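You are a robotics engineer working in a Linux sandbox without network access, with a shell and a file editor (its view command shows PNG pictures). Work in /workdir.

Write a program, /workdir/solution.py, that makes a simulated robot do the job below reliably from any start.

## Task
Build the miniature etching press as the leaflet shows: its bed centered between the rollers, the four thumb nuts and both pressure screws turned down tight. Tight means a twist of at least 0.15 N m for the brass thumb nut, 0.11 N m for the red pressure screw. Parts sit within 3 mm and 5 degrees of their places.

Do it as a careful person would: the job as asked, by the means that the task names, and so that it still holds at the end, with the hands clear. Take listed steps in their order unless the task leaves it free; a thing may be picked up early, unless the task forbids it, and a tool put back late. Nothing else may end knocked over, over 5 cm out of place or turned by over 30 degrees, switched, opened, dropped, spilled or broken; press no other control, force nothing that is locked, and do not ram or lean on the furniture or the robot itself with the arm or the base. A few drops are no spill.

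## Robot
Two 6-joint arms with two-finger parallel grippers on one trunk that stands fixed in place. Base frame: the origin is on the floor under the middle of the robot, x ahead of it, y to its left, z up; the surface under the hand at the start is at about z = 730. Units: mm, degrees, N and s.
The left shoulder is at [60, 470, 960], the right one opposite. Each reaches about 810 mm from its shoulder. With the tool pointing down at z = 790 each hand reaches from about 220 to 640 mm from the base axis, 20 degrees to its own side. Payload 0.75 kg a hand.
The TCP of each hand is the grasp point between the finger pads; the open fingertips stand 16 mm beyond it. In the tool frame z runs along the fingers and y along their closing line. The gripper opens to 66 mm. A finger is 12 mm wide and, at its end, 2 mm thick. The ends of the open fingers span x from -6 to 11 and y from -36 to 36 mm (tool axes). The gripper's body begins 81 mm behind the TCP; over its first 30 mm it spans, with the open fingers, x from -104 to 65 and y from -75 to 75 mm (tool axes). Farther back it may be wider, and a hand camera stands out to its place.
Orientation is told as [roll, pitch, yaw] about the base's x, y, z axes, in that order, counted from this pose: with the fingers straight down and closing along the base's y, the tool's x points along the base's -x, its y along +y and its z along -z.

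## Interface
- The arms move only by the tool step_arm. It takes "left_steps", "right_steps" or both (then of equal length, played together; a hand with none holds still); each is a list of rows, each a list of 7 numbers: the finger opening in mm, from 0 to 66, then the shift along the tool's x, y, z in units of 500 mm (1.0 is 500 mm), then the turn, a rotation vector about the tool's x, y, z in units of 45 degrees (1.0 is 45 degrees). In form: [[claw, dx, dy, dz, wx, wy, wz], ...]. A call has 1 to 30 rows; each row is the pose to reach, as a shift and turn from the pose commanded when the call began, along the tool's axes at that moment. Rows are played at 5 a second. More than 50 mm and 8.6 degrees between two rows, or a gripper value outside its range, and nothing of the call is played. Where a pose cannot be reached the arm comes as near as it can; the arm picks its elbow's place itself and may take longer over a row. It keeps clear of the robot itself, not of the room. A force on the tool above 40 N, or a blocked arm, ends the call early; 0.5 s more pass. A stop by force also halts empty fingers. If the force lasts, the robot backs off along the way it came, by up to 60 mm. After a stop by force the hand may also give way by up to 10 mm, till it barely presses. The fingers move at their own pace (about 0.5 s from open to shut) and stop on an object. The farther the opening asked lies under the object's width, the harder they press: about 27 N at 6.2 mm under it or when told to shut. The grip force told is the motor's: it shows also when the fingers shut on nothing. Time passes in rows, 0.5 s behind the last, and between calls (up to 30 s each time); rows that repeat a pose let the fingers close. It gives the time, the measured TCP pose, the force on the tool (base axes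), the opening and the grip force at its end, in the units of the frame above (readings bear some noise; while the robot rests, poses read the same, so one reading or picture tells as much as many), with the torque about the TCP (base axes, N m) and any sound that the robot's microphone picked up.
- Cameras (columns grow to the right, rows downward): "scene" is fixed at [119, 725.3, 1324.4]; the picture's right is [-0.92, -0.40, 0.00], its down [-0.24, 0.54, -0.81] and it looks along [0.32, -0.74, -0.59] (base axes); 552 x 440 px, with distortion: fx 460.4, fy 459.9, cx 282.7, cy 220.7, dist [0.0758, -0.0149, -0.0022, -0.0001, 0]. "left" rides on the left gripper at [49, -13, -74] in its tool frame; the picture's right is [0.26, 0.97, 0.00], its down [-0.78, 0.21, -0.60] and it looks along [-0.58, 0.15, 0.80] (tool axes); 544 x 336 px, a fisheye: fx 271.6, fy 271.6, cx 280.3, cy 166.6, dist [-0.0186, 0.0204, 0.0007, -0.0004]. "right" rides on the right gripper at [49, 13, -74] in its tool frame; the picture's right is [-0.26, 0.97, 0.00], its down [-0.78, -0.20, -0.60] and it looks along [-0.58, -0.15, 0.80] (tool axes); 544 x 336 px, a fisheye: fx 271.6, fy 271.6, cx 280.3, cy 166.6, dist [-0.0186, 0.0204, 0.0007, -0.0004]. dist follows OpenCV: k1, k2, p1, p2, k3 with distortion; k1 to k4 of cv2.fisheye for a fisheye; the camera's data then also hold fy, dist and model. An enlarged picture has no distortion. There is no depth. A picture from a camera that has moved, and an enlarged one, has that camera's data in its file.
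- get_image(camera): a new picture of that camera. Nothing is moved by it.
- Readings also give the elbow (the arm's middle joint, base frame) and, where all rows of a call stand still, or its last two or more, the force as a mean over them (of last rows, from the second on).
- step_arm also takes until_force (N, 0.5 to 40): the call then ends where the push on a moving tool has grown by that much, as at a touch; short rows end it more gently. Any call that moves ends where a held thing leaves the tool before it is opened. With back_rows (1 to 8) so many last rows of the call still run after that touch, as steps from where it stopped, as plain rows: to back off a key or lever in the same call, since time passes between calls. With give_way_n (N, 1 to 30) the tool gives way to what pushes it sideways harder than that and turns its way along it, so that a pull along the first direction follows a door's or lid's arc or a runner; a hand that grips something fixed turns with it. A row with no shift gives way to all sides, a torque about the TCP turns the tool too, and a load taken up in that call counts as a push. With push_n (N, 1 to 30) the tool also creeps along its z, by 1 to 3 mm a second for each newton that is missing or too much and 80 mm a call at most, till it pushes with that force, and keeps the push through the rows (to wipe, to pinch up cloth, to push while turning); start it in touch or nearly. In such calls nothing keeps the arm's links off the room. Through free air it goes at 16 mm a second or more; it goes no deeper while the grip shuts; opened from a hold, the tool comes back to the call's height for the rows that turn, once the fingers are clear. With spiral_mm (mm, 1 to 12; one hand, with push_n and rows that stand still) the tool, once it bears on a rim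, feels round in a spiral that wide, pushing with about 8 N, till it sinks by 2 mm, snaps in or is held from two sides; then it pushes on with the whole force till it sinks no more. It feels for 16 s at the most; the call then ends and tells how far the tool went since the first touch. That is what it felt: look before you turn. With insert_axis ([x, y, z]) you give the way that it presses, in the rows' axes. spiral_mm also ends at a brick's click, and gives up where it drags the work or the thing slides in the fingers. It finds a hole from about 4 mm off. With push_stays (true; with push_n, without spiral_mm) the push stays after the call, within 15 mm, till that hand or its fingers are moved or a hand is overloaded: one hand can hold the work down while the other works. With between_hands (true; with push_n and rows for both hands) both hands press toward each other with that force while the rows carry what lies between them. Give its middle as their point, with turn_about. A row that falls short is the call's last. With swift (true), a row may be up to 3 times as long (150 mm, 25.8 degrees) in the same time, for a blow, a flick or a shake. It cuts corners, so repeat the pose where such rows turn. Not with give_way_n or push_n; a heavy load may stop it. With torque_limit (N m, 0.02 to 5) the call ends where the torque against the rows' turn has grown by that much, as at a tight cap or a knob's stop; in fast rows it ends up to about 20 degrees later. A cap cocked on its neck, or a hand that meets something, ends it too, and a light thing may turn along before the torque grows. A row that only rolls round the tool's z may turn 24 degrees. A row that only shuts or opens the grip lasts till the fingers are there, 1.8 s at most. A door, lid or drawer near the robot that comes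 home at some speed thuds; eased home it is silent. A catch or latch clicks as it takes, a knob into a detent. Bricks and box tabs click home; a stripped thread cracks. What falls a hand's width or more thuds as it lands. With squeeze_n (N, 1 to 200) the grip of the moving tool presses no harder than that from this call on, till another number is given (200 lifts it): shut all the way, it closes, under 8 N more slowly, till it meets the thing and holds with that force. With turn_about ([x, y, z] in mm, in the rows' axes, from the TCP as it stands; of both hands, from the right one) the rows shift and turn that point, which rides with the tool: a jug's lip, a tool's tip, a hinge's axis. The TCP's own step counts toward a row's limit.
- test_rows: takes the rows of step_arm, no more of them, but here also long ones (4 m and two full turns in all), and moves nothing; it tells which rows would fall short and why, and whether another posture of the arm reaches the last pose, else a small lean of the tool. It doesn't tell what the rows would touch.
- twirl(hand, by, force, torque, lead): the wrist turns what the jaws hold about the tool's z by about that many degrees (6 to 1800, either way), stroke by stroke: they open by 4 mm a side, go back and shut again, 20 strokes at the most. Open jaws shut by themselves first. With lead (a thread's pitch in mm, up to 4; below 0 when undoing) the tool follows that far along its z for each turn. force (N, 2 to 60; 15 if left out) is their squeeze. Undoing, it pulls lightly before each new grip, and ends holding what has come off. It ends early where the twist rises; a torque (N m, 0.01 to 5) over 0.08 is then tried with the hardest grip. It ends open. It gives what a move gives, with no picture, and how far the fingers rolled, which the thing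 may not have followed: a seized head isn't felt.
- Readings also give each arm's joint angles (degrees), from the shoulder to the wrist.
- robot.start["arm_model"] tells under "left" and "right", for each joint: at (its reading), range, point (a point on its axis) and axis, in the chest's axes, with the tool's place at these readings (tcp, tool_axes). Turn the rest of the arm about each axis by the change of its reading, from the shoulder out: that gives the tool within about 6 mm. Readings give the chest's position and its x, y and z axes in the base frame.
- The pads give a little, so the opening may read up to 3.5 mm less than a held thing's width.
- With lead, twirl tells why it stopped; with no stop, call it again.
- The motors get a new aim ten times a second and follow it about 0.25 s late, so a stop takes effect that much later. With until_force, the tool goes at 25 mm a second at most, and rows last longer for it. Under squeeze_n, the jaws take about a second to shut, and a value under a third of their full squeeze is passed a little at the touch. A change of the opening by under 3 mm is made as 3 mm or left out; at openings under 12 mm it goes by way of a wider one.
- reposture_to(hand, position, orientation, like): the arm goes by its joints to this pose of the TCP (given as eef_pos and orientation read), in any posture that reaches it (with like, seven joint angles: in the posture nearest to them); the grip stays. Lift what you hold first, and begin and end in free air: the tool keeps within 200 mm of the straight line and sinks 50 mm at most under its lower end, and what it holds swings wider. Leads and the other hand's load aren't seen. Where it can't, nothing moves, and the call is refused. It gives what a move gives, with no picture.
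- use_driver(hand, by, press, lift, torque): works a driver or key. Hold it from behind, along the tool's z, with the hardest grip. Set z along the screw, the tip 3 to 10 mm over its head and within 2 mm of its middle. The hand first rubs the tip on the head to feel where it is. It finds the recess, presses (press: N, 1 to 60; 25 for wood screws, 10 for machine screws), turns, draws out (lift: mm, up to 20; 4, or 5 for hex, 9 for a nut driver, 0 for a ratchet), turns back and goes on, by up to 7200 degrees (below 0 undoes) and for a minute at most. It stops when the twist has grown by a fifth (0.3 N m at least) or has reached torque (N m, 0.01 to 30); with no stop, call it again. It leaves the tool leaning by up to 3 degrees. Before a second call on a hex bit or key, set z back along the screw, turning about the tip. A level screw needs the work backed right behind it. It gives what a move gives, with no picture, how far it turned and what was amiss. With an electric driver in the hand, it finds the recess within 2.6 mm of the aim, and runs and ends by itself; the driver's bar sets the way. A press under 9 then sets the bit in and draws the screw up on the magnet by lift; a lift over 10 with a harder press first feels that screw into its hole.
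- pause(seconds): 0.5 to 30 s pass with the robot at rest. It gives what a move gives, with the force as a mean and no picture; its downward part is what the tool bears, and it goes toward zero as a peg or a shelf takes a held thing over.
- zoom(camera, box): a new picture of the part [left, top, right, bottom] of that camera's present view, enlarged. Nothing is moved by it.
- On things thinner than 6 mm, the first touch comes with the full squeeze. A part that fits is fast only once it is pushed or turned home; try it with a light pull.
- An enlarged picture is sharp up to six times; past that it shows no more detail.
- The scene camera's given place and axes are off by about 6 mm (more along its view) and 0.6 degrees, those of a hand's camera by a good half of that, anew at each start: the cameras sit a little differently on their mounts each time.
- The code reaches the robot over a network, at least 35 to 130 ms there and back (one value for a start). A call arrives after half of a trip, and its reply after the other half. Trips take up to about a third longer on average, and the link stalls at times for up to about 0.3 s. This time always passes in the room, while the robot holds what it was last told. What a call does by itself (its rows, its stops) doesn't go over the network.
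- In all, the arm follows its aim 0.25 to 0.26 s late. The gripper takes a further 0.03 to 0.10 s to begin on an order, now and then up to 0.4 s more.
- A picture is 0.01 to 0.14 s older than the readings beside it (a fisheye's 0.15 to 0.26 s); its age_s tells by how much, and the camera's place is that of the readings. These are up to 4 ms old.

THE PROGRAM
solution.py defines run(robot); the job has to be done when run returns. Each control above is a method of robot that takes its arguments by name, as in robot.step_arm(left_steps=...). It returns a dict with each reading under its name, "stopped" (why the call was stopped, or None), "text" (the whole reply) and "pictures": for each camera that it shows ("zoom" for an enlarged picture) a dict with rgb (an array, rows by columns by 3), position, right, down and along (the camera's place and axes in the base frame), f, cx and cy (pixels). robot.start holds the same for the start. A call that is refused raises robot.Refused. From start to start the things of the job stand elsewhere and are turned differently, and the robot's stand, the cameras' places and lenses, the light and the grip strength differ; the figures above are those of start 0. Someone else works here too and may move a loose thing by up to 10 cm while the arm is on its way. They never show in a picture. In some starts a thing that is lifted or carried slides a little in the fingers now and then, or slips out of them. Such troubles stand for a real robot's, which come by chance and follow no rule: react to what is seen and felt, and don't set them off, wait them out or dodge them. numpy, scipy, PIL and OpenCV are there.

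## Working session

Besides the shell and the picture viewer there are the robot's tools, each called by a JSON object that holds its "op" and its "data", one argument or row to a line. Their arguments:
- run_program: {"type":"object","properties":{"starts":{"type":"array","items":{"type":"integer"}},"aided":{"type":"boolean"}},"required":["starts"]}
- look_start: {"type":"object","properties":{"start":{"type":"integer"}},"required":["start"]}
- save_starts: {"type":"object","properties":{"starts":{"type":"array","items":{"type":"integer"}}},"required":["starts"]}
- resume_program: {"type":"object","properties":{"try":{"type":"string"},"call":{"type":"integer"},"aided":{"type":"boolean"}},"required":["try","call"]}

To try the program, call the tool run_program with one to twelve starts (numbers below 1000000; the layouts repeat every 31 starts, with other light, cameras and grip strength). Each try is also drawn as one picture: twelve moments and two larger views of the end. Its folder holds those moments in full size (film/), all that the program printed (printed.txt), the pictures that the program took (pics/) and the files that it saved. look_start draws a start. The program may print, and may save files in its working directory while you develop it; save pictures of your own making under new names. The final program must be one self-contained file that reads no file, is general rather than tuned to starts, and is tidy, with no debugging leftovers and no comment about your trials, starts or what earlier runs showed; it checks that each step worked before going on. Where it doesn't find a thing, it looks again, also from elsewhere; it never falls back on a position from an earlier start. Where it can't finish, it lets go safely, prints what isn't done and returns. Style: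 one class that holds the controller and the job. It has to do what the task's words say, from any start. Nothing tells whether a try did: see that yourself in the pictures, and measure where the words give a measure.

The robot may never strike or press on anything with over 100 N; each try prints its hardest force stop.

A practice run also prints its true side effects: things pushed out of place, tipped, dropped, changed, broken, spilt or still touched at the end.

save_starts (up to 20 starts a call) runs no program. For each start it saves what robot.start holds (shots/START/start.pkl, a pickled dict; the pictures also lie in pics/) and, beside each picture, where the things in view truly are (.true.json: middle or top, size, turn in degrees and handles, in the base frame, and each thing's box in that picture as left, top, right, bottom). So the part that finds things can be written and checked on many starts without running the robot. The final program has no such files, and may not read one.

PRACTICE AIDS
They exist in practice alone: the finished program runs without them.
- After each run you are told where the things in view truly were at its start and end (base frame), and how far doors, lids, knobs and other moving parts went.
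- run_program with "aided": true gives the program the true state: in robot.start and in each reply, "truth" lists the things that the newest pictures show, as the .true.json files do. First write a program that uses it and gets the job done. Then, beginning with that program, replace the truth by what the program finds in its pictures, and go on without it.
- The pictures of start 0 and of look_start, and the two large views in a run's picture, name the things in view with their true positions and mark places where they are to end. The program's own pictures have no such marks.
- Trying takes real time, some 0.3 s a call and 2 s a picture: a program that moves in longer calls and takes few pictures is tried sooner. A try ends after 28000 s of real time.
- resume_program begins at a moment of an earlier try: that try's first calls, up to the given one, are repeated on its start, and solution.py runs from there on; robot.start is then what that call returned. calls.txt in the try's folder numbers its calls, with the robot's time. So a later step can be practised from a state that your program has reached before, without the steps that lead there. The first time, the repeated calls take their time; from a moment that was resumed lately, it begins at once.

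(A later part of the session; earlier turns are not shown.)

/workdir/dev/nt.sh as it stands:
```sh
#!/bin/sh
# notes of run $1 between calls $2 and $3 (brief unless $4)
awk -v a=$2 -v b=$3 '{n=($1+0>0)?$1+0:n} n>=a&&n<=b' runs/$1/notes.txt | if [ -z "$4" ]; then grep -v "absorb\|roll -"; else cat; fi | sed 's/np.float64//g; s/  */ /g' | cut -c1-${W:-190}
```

```bash
cd /workdir; W=200 dev/nt.sh 039_start4 560 662 all | grep "roll \|--\|tighten\|MARK\|see_seated\|sink\|FAIL" | sed 's/score //; s/stopped in.*/STOP/' | cut -c1-150 | tail -62
```

```text
564 sink 7.6 short -0.1 moved [ 0.1 0.19 -7.68] F [2.0, -1.1, 1.9]
568 sink 17.7 short 0.8 moved [ -0.2 0.08 -16.86] F [0.8, 1.0, 5.6]
572 see_seated True bridge [-0.01 41.42 87.27] tilt 0.3
572 ==== MARK lay bridge t 734.9
572 -- take right thumb nut [ 315.56 -109.88 737. ] cost 0.7 tilt 0 t 734.9
586 sink 11.5 short 0.0 moved [ -0.39 -0.44 -11.48] F [-3.5, -4.5, 2.6]
589 -- insert right thumb nut [30. 42. 99.1] t 759.0
599 sink 7.7 short -0.5 moved [ 0.15 -0.74 -8.19] F [-1.1, -1.1, 2.0]
599 sink 0.4 short 0.4 moved [0. 0. 0.] F [-1.1, -1.1, 2.0]
600 roll 308 op 16 () 0.08 t 778 tip [ 29.48 40.67 102.91] left 1 F [-2.7, -4.7, 2.2] Mz 0.08 w 18.5 13.1 
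601 roll -299 op 33 () t 781 tip [28.88 39.34 99.78] left 298 F [3.2, 6.3, 1.2] Mz -0.07 w 32.5 0.0 
602 see_seated True thumb nut [ 30.43 41.71 104.09] tilt 0.7
603 roll 298 op 16 () 0.08 t 787 tip [29.57 40.23 98.49] left 1 F [3.7, 6.8, 0.5] Mz 0.1 w 18.5 12.4 
604 roll -299 op 33 () t 791 tip [28.28 38.56 97.18] left 299 F [-5.1, -6.4, -1.0] Mz -0.1 w 32.5 0.0 
605 see_seated True thumb nut [ 29.88 41.56 103.64] tilt 0.5
613 see_seated True thumb nut [ 30.12 42.54 106.04] tilt 0.3
617 see_seated True thumb nut [ 30.17 42.34 104.65] tilt 0.5
620 see_seated True thumb nut [ 30.27 42.38 104.61] tilt 0.7
621 sink 10.8 short -0.3 moved [ 0.4 -0.64 -11.1 ] F [0.8, -0.6, 2.4]
622 roll 155 op 16 () 0.08 t 815 tip [ 29.37 42.59 102. ] left 2 F [0.3, 2.2, 6.0] Mz 0.1 w 18.5 12.3 
623 roll -298 op 33 () t 818 tip [28.95 42.6 99.39] left 298 F [2.9, -4.2, 0.3] Mz -0.08 w 32.5 0.1 
624 see_seated True thumb nut [ 30.1 42.29 104.17] tilt 0.4
625 roll 298 op 16 () 0.08 t 824 tip [29.29 42.92 98.69] left 2 F [-0.6, 2.0, 0.1] Mz 0.11 w 18.5 13.7 
626 roll -298 op 33 () t 828 tip [28.28 43.49 98.79] left 299 F [-0.9, 2.9, 1.0] Mz -0.06 w 32.5 0.0 
627 see_seated True thumb nut [ 29.72 42.15 103.81] tilt 0.5
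628 roll 299 op 16 () 0.08 t 834 tip [29. 43.09 98.19] left 1 F [-0.9, 1.8, 0.8] Mz 0.16 w 18.5 13.4 
629 roll -299 op 33 () t 837 tip [28.35 42.94 97.99] left 299 F [2.0, -3.9, 0.8] Mz -0.06 w 32.5 0.0 
630 see_seated True thumb nut [ 30.28 41.34 102.87] tilt 0.5
631 roll 299 op 16 () 0.08 t 842 tip [28.8 43.11 97.59] left 1 F [-3.5, 5.2, 0.3] Mz 0.15 w 18.5 13.4 
632 roll -299 op 33 () t 846 tip [28.45 42.93 97.59] left 299 F [1.8, -2.9, 0.5] Mz -0.1 w 32.5 0.1 
633 see_seated True thumb nut [ 29.97 41.86 102.45] tilt 0.7
634 roll 299 op 16 () 0.08 t 852 tip [28.7 43.25 97.09] left 1 F [2.2, -2.2, 0.8] Mz 0.15 w 18.5 13.9 
635 roll -299 op 33 () t 856 tip [27.2 44.51 97.18] left 299 F [-2.9, 5.0, -0.2] Mz -0.09 w 32.5 0.1 
636 see_seated True thumb nut [ 29.8 42.25 101.45] tilt 0.5
642 see_seated True thumb nut [ 30.16 42.66 102.46] tilt 0.3
646 see_seated True thumb nut [ 30.53 42.4 102.27] tilt 0.2
649 see_seated True thumb nut [ 30.47 42.49 101.59] tilt 0.5
651 sink 10.9 short -1.5 moved [ -0.87 1.06 -12.41] F [-0.2, 1.4, 3.3]
652 roll 152 op 16 () 0.08 t 878 tip [30.7 42.3 98.7] left 1 F [-3.8, 5.8, 1.4] Mz 0.11 w 18.5 13.8 
653 roll -299 op 33 () t 882 tip [29.43 43.29 96.79] left 299 F [-1.7, 4.0, 1.3] Mz -0.09 w 32.5 0.1 
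654 see_seated True thumb nut [ 30.25 42.6 101.63] tilt 0.2
655 roll 299 op 16 () 0.08 t 888 tip [44.92 52.4 96. ] left 44 F [-1.7, 1.4, -0.2] Mz 0.02 w 15.8 0.0 STOP
656 roll -256 op 33 () t 891 tip [12.06 36.42 98.58] left 299 F [-9.0, -4.9, 3.0] Mz -0.29 w 30.8 0.1 
657 see_seated False thumb nut [ 30.25 42.6 101.63] tilt 0.2
662 see_seated True thumb nut [30.31 41.84 99.97] tilt 1.6
```

```bash
cd /workdir; W=140 dev/nt.sh 039_start1 510 735 | grep "^[0-9]* --\|FAILED\|SOUND\| id \|seated [TF]\|put at\|MARK\|NOT SEEN\|sink" | head -70
```

```text
511 sink 8.0 short 0.1 moved [ 0.02 -0.22 -7.87] F [-7.6, 1.9, 5.8]
514 put at [440. 460. 741.]
514 -- take left upper bearing [438.22 459.05 741. ] cost 0.0 tilt 0 t 732.0
521 NOT SEEN upper bearing s0.81 n663 t0.65 b0.27 [-1.07 1.54 0.44 -1.08 -1.09 -0.02]
521 !!!! FAILED RuntimeError('the upper bearing is not where it was') t 740.7 ['lay', 'fetch', 'take', 'take', 'close_in']
531 id upper bea s0.83 n422 b0.34 i0.99 t0.54 w0.89 [436.43 446.92 741. ]
536 id upper bea s0.83 n473 b0.22 i1.00 t0.71 w1.00 [436.09 455.76 741. ]
536 -- take left upper bearing [440.68 454.71 741. ] cost 0.0 tilt 0 t 758.0
542 NOT SEEN upper bearing s0.80 n667 t0.66 b0.27 [ 0.82 -0.62 -0.26 0.75 0.93 -0.34]
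542 !!!! FAILED RuntimeError('the upper bearing is not where it was') t 767.9 ['lay', 'fetch', 'take', 'take', 'close_in']
555 id upper bea s0.84 n415 b0.33 i0.99 t0.58 w0.87 [436.47 452.23 741. ]
560 id upper bea s0.66 n485 b0.23 i0.91 t0.65 w1.00 [436.89 458.35 744. ]
564 id bridge s0.90 n341 b0.00 i0.99 t0.89 w1.00 [546.43 137.46 735. ]
568 id thumb nut s0.08 n151 b0.03 i0.00 t0.00 w0.99 [257.95 349.59 737. ]
572 id upper bea s0.86 n258 b0.02 i1.00 t0.83 w1.00 [436.52 464.39 741. ]
576 id thumb nut s0.73 n62 b0.00 i0.92 t1.00 w0.98 [ 505.19 -148.76 737. ]
588 id thumb nut s0.81 n79 b0.00 i0.97 t1.00 w0.75 [ 503.67 -125.82 737. ]
591 -- take left upper bearing [440.1 459.12 741. ] cost 0.0 tilt 0 t 818.2
600 sink 9.3 short -2.3 moved [ 0.22 -0.36 -11.57] F [-4.4, -0.8, 2.1]
603 -- aside upper bearing
609 sink 10.0 short 5.0 moved [ 1.07 -0.63 -4.92] F [-6.8, 2.0, 13.9]
612 put at [440. 400. 741.]
612 -- take left upper bearing [441.68 400.6 741. ] cost 0.0 tilt 0 t 847.6
620 sink 9.8 short -0.7 moved [ 0.21 -0.48 -10.51] F [-1.8, 0.1, 3.6]
623 -- insert left upper bearing [ 0. 42. 67.6] t 860.3
634 sink 6.0 short -1.0 moved [ 0.8 -0.7 -6.95] F [2.0, -1.8, 3.1]
636 sink 11.7 short 10.7 moved [ 0.64 -0.34 -1.03] F [1.4, 0.9, 12.2]
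643 sink 5.7 short 4.1 moved [-0.36 -1.13 -1.52] F [1.0, -2.6, 11.6]
647 sink 7.0 short -1.7 moved [-0.17 0.42 -8.67] F [-0.6, 1.1, 1.2]
649 sink 11.6 short 9.7 moved [ 1.13 0.37 -1.93] F [1.7, -1.8, 12.2]
656 sink 6.4 short -1.3 moved [ 0.65 0.46 -7.72] F [1.0, -0.1, 1.9]
658 sink 11.9 short 9.3 moved [ 0.43 -0.46 -2.55] F [0.7, -0.3, 14.0]
661 sink 8.0 short -0.1 moved [ 1.03 -0.51 -8.13] F [1.8, 0.1, 2.1]
663 sink 11.5 short 9.5 moved [ 0.05 0.02 -2.02] F [0.6, 1.3, 12.2]
670 sink 7.5 short -1.1 moved [ 0.32 -0.41 -8.66] F [0.2, -0.6, 2.9]
672 sink 11.7 short 9.9 moved [ 0.16 -0.36 -1.71] F [0.0, -1.0, 14.0]
679 sink 6.7 short -0.5 moved [-0.34 0.51 -7.16] F [0.4, -0.6, 1.8]
681 sink 12.2 short 9.9 moved [ 0.26 -0.07 -2.31] F [0.8, 0.1, 13.7]
684 sink 7.0 short 0.3 moved [ 0.33 -0.86 -6.65] F [0.8, -1.2, 1.7]
686 sink 12.6 short 10.0 moved [ 0.23 -0.21 -2.63] F [1.8, -2.3, 13.1]
692 sink 7.5 short -0.8 moved [ 0.51 -0.58 -8.37] F [1.5, -1.2, 2.7]
694 sink 11.2 short 10.1 moved [ 0.57 -0.16 -1.1 ] F [-0.5, 1.6, 12.0]
698 sink 6.9 short 3.8 moved [ 0.27 -0.07 -3.11] F [1.0, 0.4, 10.7]
702 sink 5.9 short 3.2 moved [ 0.86 -0.29 -2.7 ] F [2.0, -2.6, 11.4]
708 !!!! FAILED RuntimeError("the upper bearing doesn't go in") t 992.7 ['lay', 'insert', 'insert']
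710 -- aside upper bearing
716 sink 9.6 short 2.3 moved [ 0.93 -1.68 -7.35] F [-9.0, -0.2, 12.9]
719 put at [440. 440. 741.]
719 -- take left upper bearing [440.97 439.1 741. ] cost 0.0 tilt 0 t 1009.8
730 NOT SEEN upper bearing s0.81 n669 t0.68 b0.27 [-0.1 0.12 0.37 0.49 0.09 0.03]
730 !!!! FAILED RuntimeError('the upper bearing is not where it was') t 1025.8 ['lay', 'fetch', 'take', 'take', 'close_in']
```

```bash
cd /workdir; wc -l src/*.py; cat src/a_geo.py src/b_shape.py
```

```text
  130 src/a_geo.py
  283 src/b_shape.py
  191 src/c_vis.py
  171 src/d_core.py
  354 src/e_look.py
  393 src/f_plan.py
  168 src/g_job.py
 1690 total
"""Builds the miniature etching press with two soft arms, guided by the hand cameras.

Poses are 4x4 matrices in mm; angles are in degrees.
"""
import re
from functools import lru_cache
from itertools import combinations, product
from types import SimpleNamespace as Record

import cv2
import numpy as np
from scipy.optimize import least_squares
from scipy.spatial import ConvexHull
from scipy.spatial.transform import Rotation

TABLE = 730.


# ---------------------------------------------------------------- poses

def rot(axis, degrees):
    c, s = np.cos(np.radians(degrees)), np.sin(np.radians(degrees))
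    i, j = {'x': (1, 2), 'y': (2, 0), 'z': (0, 1)}[axis]
    pose = np.eye(4)
    pose[i, i], pose[i, j], pose[j, i], pose[j, j] = c, -s, s, c
    return pose


def shift(x=0., y=0., z=0.):
    pose = np.eye(4)
    pose[:3, 3] = x, y, z
    return pose


def twist(v):
    """The pose for a shift and a rotation vector."""
    pose = shift(*v[:3])
    pose[:3, :3] = Rotation.from_rotvec(np.array(v[3:], float), degrees=True).as_matrix()
    return pose


def untwist(pose):
    return np.r_[pose[:3, 3], Rotation.from_matrix(pose[:3, :3]).as_rotvec(degrees=True)]


def inv(pose):
    back = np.eye(4)
    back[:3, :3] = pose[:3, :3].T
    back[:3, 3] = -pose[:3, :3].T @ pose[:3, 3]
    return back


def apply(pose, points):
    return np.asarray(points, float) @ pose[:3, :3].T + pose[:3, 3]


def unit(v):
    v = np.asarray(v, float)
    return v / (np.linalg.norm(v, axis=-1, keepdims=True) + 1e-12)


def norm(v):
    return float(np.linalg.norm(v))


def wrap(angle, period=360.):
    return (angle + period / 2) % period - period / 2


def angle(a, b):
    return float(np.degrees(np.arccos(np.clip(unit(a) @ unit(b), -1, 1))))


def heading(v):
    return float(np.degrees(np.arctan2(v[1], v[0])))


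def placed(pose, position):
    """The same orientation at another position."""
    return shift(*(np.asarray(position, float) - pose[:3, 3])) @ pose


def aligned(pose, own, way):
    """The pose, turned about its origin as little as it takes to point its vector `own` along `way`."""
    now = pose[:3, :3] @ own
    return placed(twist([0, 0, 0, *unit(np.cross(now, way)) * angle(now, way)]) @ pose, pose[:3, 3])


def blend(a, b, share):
    return a @ twist(untwist(inv(a) @ b) * share)


UP = np.array([0., 0., 1.])
DOWN = rot('y', 180)
NUDGES = [twist(.01 * row) for row in np.eye(6)]


# ---------------------------------------------------------------- the arms' links

UPPER_ARM, FOREARM, HAND = np.array([60., 0., 300.]), 300., 199.8
JOINT_LOW, JOINT_HIGH = np.array([-170, -95, 24, -165, 14, -168.]), np.array([170, 66, 170, 165, 120, 168.])


def shoulder(side):
    return np.array([60., 470. * side, 960.])


def forward(side, q):
    return (shift(*shoulder(side)) @ rot('z', -side * q[0]) @ rot('y', q[1]) @ shift(*UPPER_ARM) @ rot('y', q[2])
            @ shift(z=FOREARM) @ rot('z', -side * q[3]) @ rot('y', q[4]) @ rot('z', -side * q[5]) @ shift(z=HAND))


def wrist(side, pose):
    """The wrist as seen from the shoulder."""
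    return pose[:3, 3] - HAND * pose[:3, 2] - shoulder(side)


def inverse(side, pose):
    w, upper = wrist(side, pose), norm(UPPER_ARM)
    crook = np.arctan2(UPPER_ARM[0], UPPER_ARM[2])
    bend = np.arccos(np.clip((w @ w - upper ** 2 - FOREARM ** 2) / (2 * upper * FOREARM), -1, 1))
    lean = np.arctan2(np.hypot(w[0], w[1]), w[2]) - np.arctan2(FOREARM * np.sin(bend), upper + FOREARM * np.cos(bend))
    rest = (rot('z', heading(w)) @ rot('y', np.degrees(lean + bend))).T @ pose
    return np.array([-side * heading(w), np.degrees(lean - crook), np.degrees(bend + crook), -side * heading(rest[:2, 2]),
                     angle(rest[:3, 2], UP), -side * heading([-rest[2, 0], rest[2, 1]])])


def joint_way(side, start, goal):
    return [forward(side, q) for q in np.linspace(inverse(side, start), inverse(side, goal), 13)]


# ---------------------------------------------------------------- shapes made of convex pieces

def piece(corners=None, lines=(), rings=(), rods=()):
    hulls = [] if corners is None else [np.asarray(corners, float)]
    return Record(hulls=hulls, solids=[np.unique(ConvexHull(h).equations.round(5), axis=0) for h in hulls],
                  lines=list(lines), rings=list(rings), rods=list(rods))


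def join(*pieces):
    shape = Record(**{key: sum((getattr(p, key) for p in pieces), []) for key in ('hulls', 'solids', 'lines', 'rings', 'rods')})
    shape.corners, shape.samples = np.concatenate(shape.hulls), {}
    shape.radius = np.linalg.norm(shape.corners, axis=1).max()
    return shape


def loft(a, b):
    """The solid between two outlines with matching corners."""
    a, b = np.array(a, float), np.array(b, float)
    return piece(np.r_[a, b], [line for i in range(len(a)) for line in ((a[i], a[i - 1]), (b[i], b[i - 1]), (a[i], b[i]))])


def prism(outline, y0, y1):
    return loft(*([(x, y, z) for x, z in outline] for y in (y0, y1)))


def block(x0, x1, y0, y1, z0, z1):
    return prism([(x0, z0), (x1, z0), (x1, z1), (x0, z1)], y0, y1)


def circle(centre, axis, radius):
    u = unit(np.cross(axis, [1, .1, .2])) * radius
    return np.array(centre, float), u, np.cross(unit(axis), u)


def ring(centre, radius):
    return piece(rings=[circle(centre, UP, radius)])


def rod(a, b, radius, rims=(0, 1)):
    a, b = np.array(a, float), np.array(b, float)
    _, u, v = circle(a, b - a, radius)
    t = np.arange(16)[:, None] * np.pi / 8
    rim = np.cos(t) * u + np.sin(t) * v
    return piece(np.r_[a + rim, b + rim], rings=[((a, b)[i], u, v) for i in rims], rods=[(a, b, radius)])


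def spaced(a, b, step):
    n = int(norm(b - a) / step + .5)
    return a + (b - a) * ((np.arange(n) + .75) / (n + .5))[:, None]


def edges(shape, step, eye=None):
    """Points on a shape's edges, and on the outlines of its rods as seen from eye, with their directions."""
    if step not in shape.samples:
        points = [spaced(a, b, step) for a, b in shape.lines]
        ways = [np.tile(unit(b - a), (len(p), 1)) for p, (a, b) in zip(points, shape.lines)]
        for centre, u, v in shape.rings:
            n = max(10, int(2 * np.pi * norm(u) / step))
            t = np.arange(n)[:, None] * 2 * np.pi / n
            points.append(centre + np.cos(t) * u + np.sin(t) * v)
            ways.append(unit(np.cos(t) * v - np.sin(t) * u))
        shape.samples[step] = np.concatenate(points), np.concatenate(ways)
    points, ways = ([part] for part in shape.samples[step])
    for a, b, radius in shape.rods if eye is not None else ():
        axis, spine = unit(b - a), spaced(a, b, step)
        out = eye - a - axis * ((eye - a) @ axis)
        c = min(radius / (norm(out) + 1e-9), 1.)
        for s in (-1, 1):
            points.append(spine + radius * (c * unit(out) + s * np.sqrt(1 - c * c) * np.cross(axis, unit(out))))
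            ways.append(np.tile(axis, (len(spine), 1)))
    return np.concatenate(points), np.concatenate(ways)


def hides(shape, points, eye, grow):
    """Which of the points the shape, grown by so much, hides from eye (all in its own axes)."""
    hidden = np.zeros(len(points), bool)
    for planes in shape.solids:
        near = points @ planes[:, :3].T + planes[:, 3] - grow
        slope = planes[:, :3] @ eye + planes[:, 3] - grow - near
        cut = -near / np.where(np.abs(slope) < 1e-9, 1e-9, slope)
        hidden |= np.where(slope < 0, cut, 0).max(1) < np.where(slope >= 0, cut, 1).min(1)
    return hidden


def gap(a, pose_a, b, pose_b, enough=25.):
    """About how much room there is between two shapes; below zero they overlap."""
    room = enough
    for first, second, into in ((a, b, inv(pose_b) @ pose_a), (b, a, inv(pose_a) @ pose_b)):
        points = apply(into, np.r_[first.corners, edges(first, 4.)[0]])
        points = points[((points > second.corners.min(0) - room) & (points < second.corners.max(0) + room)).all(1)]
        for planes in second.solids if len(points) else ():
            room = min(room, (points @ planes[:, :3].T + planes[:, 3]).max(1).min())
    return room


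CRADLE = 25.


def frame_shape():
    pieces = [block(-85, 85, -60, 60, 0, 9.5)]
    for y in (-1, 1):
        pieces.append(block(-10.6, 10.6, y * 36.2, y * 48, 9.5, 17.9))
        for x in (-1, 1):
            pieces += [prism([(x * 10.6, 9.5), (x * 48, 9.5), (x * 40, 82.2), (x * 10.6, 82.2)], y * 36.2, y * 48),
                       rod((x * 30, y * 42, 82.2), (x * 30, y * 42, 103), 2.9, rims=(0,)), ring((x * 30, y * 42, 104), 2.2),
                       block(x * 62.9, x * 73.6, y * 29.5, y * 35.7, 9.5, 47.2)]
    return join(*pieces, *(block(x * 62.2, x * 74, -29.5, 29.5, 9.5, 43.2) for x in (-1, 1)))


def bearing_shape(half, floor, throat, mouth, flare, up):
    """A flanged U whose mouth points along up * z; floor and flare are heights from its back."""
    back, top = -up * half, up * half
    pieces = []
    for y0, y1, x in ((-9.5, -6.5, 13.9), (6.5, 9.5, 13.9), (-6.5, 6.5, 10.)):
        pieces.append(block(-x, x, y0, y1, back, back + up * floor))
        pieces += [prism([(s * throat, back + up * floor), (s * x, back + up * floor), (s * x, top), (s * mouth, top),
                          (s * throat, back + up * flare)], y0, y1) for s in (-1, 1)]
    return join(*pieces)


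def bridge_shape():
    return join(block(-42, 42, -8, 8, -5, 4.9), rod((0, 0, 4.9), (0, 0, 8.1), 6.8), ring((0, 0, 8.1), 2.75),
                ring((0, 0, 8.1), 4.05), *(ring((x, 0, z), 3.43) for x in (-30, 30) for z in (-5, 4.9)))


def nut_shape():
    return join(rod((0, 0, -7), (0, 0, -2), 5.25, rims=(0,)), rod((0, 0, -2), (0, 0, 6.2), 10.),
                ring((0, 0, 7), 9.2), ring((0, 0, 7), 4.12), ring((0, 0, 6.2), 3.3))


def screw_shape():
    return join(rod((0, 0, -22), (0, 0, -6), 3., rims=(0,)), rod((0, 0, -6), (0, 0, 12), 6., rims=(0,)),
                rod((0, 0, 12), (0, 0, 21.1), 13.), ring((0, 0, 22), 12.13))


def roller_shape(wheel, x=0., z=0.):
    rods = [(-31, 31, 13., (0, 1)), (31, 53.7, 4.95, (1,)), (-31, -62 if wheel else -53.7, 4.95, (1,))] + [(-62, -73.8, 21.2, (0, 1))] * wheel
    return join(*(rod((x, start, z), (x, end, z), radius, rims) for start, end, radius, rims in rods))


def finger_point(x, up, side, opening, outer):
    return np.array([x, side * (opening / 2 + (min(1.6 + .44 * up, 16 + .12 * up) if outer else .05 + .095 * up)), 16 - up])


def finger_outline(up, back, front, side, opening):
    return [finger_point(x, up, side, opening, outer) for x, outer in ((back, 0), (front, 0), (front, 1), (back, 1))]


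def tip_shape(opening):
    """The tapering ends of both fingers, in the tool's axes."""
    pieces = []
    for side in (-1, 1):
        a, b = (finger_outline(up, -1.5 - .344 * up, 8.4 + .2 * up, side, opening) for up in (0, 42))
        window = [(finger_point(2.35, 18, side, opening, 0), finger_point(x, 42, side, opening, 0)) for x in (7.25, -6.05)]
        pieces.append(piece(a + b, [*zip(a, b), *window, (a[0], a[1]), (a[1], a[2])]))
    return join(*pieces)


@lru_cache(None)
def finger_shape(opening):
    levels = (42, -16, 17), (49, -18, 19), (56, -20, 26.5), (66, -23, 28.5), (80, -24, 17), (97, -22, 20)
    return join(tip_shape(opening), *(loft(finger_outline(*low, side, opening), finger_outline(*high, side, opening))
                                      for side in (-1, 1) for low, high in zip(levels, levels[1:])))


@lru_cache(None)
def hand_shape(opening):
    """Fingers, their rail, the wrist, the camera and the housing opposite it."""
    return join(finger_shape(opening), block(-22, 22, -75, 75, -108, -81), block(-28, 28, -32, 32, -200, -108),
                block(40, 65, -23, 23, -94, -68), block(-104, -28, -28, 28, -155, -105))


@lru_cache(None)
def rest_shape(*cradles):
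    """The rollers' rest, with a roller in each of the cradles that are given by their x."""
    return join(block(-62, 62, -58, 58, 0, 6), *(block(-55, 55, y - 3, y + 3, 6, 20) for y in (-43, 43)),
                *(block(x - 3.9, x + 3.9, y - 3, y + 3, 20, 26.6) for x in (-43.6, -24.4, 24.4, 43.6) for y in (-43, 43)),
                *(roller_shape(x < 0, x, CRADLE) for x in cradles))


def screw_block_shape():
    return join(block(-50, 50, -18, 18, 0, 22), *(ring((x, 0, 22), 3.6) for x in (-26, 26)))


def grasps(point, width, turn=0, tilts=(0,), cost=0., lead=3.4, deep=0., skews=(0,)):
    """Tool poses in a thing's axes with the fingertips at a point, closing along its y axis turned by `turn`.

    Fingers that come askew turn the thing square as they shut.
    """
    tools = [shift(*point) @ rot('z', turn) @ rot('y', tilt) @ DOWN @ rot('z', flip) @ shift(-lead, 0, deep - 16)
             for tilt in tilts for flip in (0, 180)]
    return [Record(tool=rot('z', skew) @ tool, grip=inv(tool), width=width, cost=cost + abs(skew) / 3) for tool in tools for skew in skews]


def lying(height, axis='x', degrees=0.):
    return shift(z=height) @ rot(axis, degrees)


ALL_ROUND, HALF_TURN = range(0, 360, 10), [np.eye(4), rot('z', 180)]
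SPINS, ROLLS = [rot('z', a) for a in range(0, 360, 15)], [rot('y', a) for a in ALL_ROUND]
ROLLER_TILTS, SKEWS = (0, -10, 10, -20, 20), (0, -10, 10, -20, 20)

# The sorts of things. area: of its patch of colour in mm^2; middle: of that patch; alike: turns that leave it the same;
# rests: the ways it can lie, the usual one first; grasps: for putting it in place; handles: only for moving it about.
FRAME = Record(name='frame', shape=frame_shape(), colour='blue', tint=.6, merit=.6, count=1, area=(9000, 60000), middle=(0, 0, 30),
               alike=HALF_TURN, rests=[lying(0)], grasps=[], handles=[])
LOWER = Record(name='lower bearing', shape=bearing_shape(8.9, 6.6, 5.4, 7.6, 13.8, 1), colour='brass', tint=.5, merit=.6, count=2,
               area=(150, 1500), middle=(0, 0, 0), alike=HALF_TURN,
               rests=[lying(9), lying(9.5, 'x', 90), lying(14, 'y', 90), lying(9, 'x', 180)],
               grasps=grasps((0, 0, -5.5), 19, 0, (0, -10, 10)),
               handles=grasps((0, 0, -5), 19, 0, ALL_ROUND, skews=SKEWS) + grasps((0, 7, 0), 27.8, 90, ALL_ROUND, 1, skews=SKEWS))
UPPER = Record(name='upper bearing', shape=bearing_shape(10.9, 9.4, 5.55, 8.65, 16, -1), colour='grey', tint=.3, merit=.6, count=2,
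               area=(200, 1700), middle=(0, 0, 0), alike=HALF_TURN,
               rests=[lying(11), lying(9.5, 'x', 90), lying(14, 'y', 90), lying(11, 'x', 180)],
               grasps=grasps((0, 0, 5), 19, 0, (0, -10, 10)),
               handles=grasps((0, 0, 5), 19, 0, ALL_ROUND, skews=SKEWS) + grasps((0, 7, 0), 27.8, 90, ALL_ROUND, 1, skews=SKEWS))
BRIDGE = Record(name='bridge', shape=bridge_shape(), colour='blue', tint=.6, merit=.6, count=2, area=(350, 2800), middle=(0, 0, 0),
                alike=HALF_TURN, rests=[lying(5), lying(8, 'x', 90), lying(8, 'x', 180)],
                grasps=grasps((0, 0, -1.5), 16, 0, (0, -10, 10)),
                handles=grasps((0, 0, 0), 16, 0, ALL_ROUND, skews=SKEWS) + grasps((20, 0, 0), 16, 0, ALL_ROUND, .5))
NUT = Record(name='thumb nut', shape=nut_shape(), colour='brass', tint=.6, merit=.45, count=4, area=(40, 800), middle=(0, 0, 0), alike=SPINS,
             rests=[lying(7), lying(9.7, 'x', 90), lying(7, 'x', 180)],
             grasps=grasps((0, 0, -1), 19.6, lead=1)[:1], handles=grasps((0, 0, 2), 19.4, 0, ALL_ROUND, deep=3), tight=.15)
SCREW = Record(name='pressure screw', shape=screw_shape(), colour='red', tint=.5, merit=.45, count=2, area=(150, 1200), middle=(0, 0, 17),
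               alike=SPINS, rests=[lying(28), lying(7.5, 'x', 73), lying(22, 'x', 180)],
               grasps=grasps((0, 0, 13), 25.6, lead=1)[:1], handles=grasps((0, 0, 16.5), 25.4, 0, ALL_ROUND, deep=4.5), tight=.11)
WHEEL = Record(name='handwheel roller', shape=roller_shape(True), colour='red', tint=0., merit=.55, count=1, area=(300, 2200),
               middle=(0, -68, 0), alike=ROLLS, rests=[lying(15.6, 'x', -4.9)],
               grasps=grasps((0, -4, -4), 26, 90, ROLLER_TILTS), handles=[], cradle=-34)
ROLLER = Record(name='plain roller', shape=roller_shape(False), colour='grey', tint=0., merit=.6, count=1, area=(500, 3500),
                middle=(0, 0, 0), alike=ROLLS + [rot('z', 180) @ roll for roll in ROLLS], rests=[lying(13)],
                grasps=grasps((0, 0, -4), 26, 90, ROLLER_TILTS), handles=[], cradle=34)
BED = Record(name='bed', shape=join(block(-95, 95, -29, 29, -4, 4)), colour='orange', tint=.6, merit=.55, count=1, area=(5000, 16000),
             middle=(0, 0, 0), alike=HALF_TURN, rests=[lying(4)],
             grasps=grasps((55, 0, -1), 58, 0, (0, 10, 20)) + grasps((85, 0, -1), 58, 0, (0, -10, 10, 20), 3),
             handles=[grasp for x in (0, 30, 55, 85) for grasp in grasps((x, 0, -1), 58, 0, range(-40, 41, 10), x * x / 2000)])
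REST = Record(name='roller rest', shape=rest_shape(), colour='wood', tint=.4, merit=.5, count=1, area=(2500, 20000), middle=(0, 0, 0),
              alike=HALF_TURN, rests=HALF_TURN, grasps=[], handles=[])
BLOCK = Record(name='screw block', shape=screw_block_shape(), colour='wood', tint=.5, merit=.55, count=1, area=(900, 7000),
               middle=(0, 0, 15), alike=HALF_TURN, rests=[lying(0)], grasps=[], handles=[])
KINDS = FRAME, BED, BRIDGE, LOWER, UPPER, NUT, SCREW, WHEEL, ROLLER, BLOCK, REST


def seats(kind, places, height, entry, drop=0., slack=(2.4, 2.4, 2.4)):
    """Places in the frame's axes. A part first meets the frame at the height `entry`, is lowered till `drop` above its
    place, and counts as seated when seen within `slack` of it."""
    return [Record(kind=kind, pose=shift(x, y, height), entry=entry - height, drop=drop, slack=slack) for x, y in places]


MIDDLE, SIDES, STUDS = [(0, 0)], [(0, -42), (0, 42)], [(30, 42), (-30, 42), (30, -42), (-30, -42)]
LAID = (seats(LOWER, SIDES, 26.9, 91.2) + seats(WHEEL, MIDDLE, 29.6, 49) + seats(BED, MIDDLE, 47.2, 51.3, slack=(1.8, 2.4, 2.4))
        + seats(ROLLER, MIDDLE, 64.2, 66, 1, (7, 2.2, 2.4)) + seats(UPPER, SIDES, 67.6, 93.2, 7) + seats(BRIDGE, SIDES, 87.2, 109))
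SCREWED = seats(NUT, STUDS, 99.1, 111, 7, (3, 3, 3.2)) + seats(SCREW, SIDES, 101, 117.2, 6.5, (3, 3, 3.2))
HOLES = seats(SCREW, [(-26, 0), (26, 0)], 28, 44, 1)
PLATFORM = join(block(-100, 185, -700, 700, 600, 843))


def a_thing(kind, pose, host=None):
    """A thing on the table, or one that rides on a host and has its pose given in the host's axes."""
    return Record(kind=kind, shape=kind.shape, pose=host.pose @ pose if host else pose, host=host, seat=pose if host else None, done=False)


def home_side(kind):
    """The side whose arm usually handles that kind."""
    return 1 if kind in (LOWER, UPPER, BRIDGE, BED) else -1


def nearest_alike(kind, pose, other):
    """Of the poses that put a thing just where `pose` does, the one turned most like `other`."""
    if kind.alike is SPINS:
        return aligned(placed(other, pose[:3, 3]), UP, pose[:3, 2])
    if kind in (WHEEL, ROLLER):
        way = pose[:3, 1] * (np.sign(pose[:3, 1] @ other[:3, 1]) if kind is ROLLER else 1)
        return aligned(placed(other, pose[:3, 3]), [0, 1, 0], way)
    return max((pose @ turn for turn in kind.alike), key=lambda p: np.trace(p[:3, :3].T @ other[:3, :3]))


def difference(kind, pose, other):
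    """How far apart two poses of a thing are, in mm and degrees."""
    way = untwist(inv(nearest_alike(kind, pose, other)) @ other)
    return norm(way[:3]), norm(way[3:])
```

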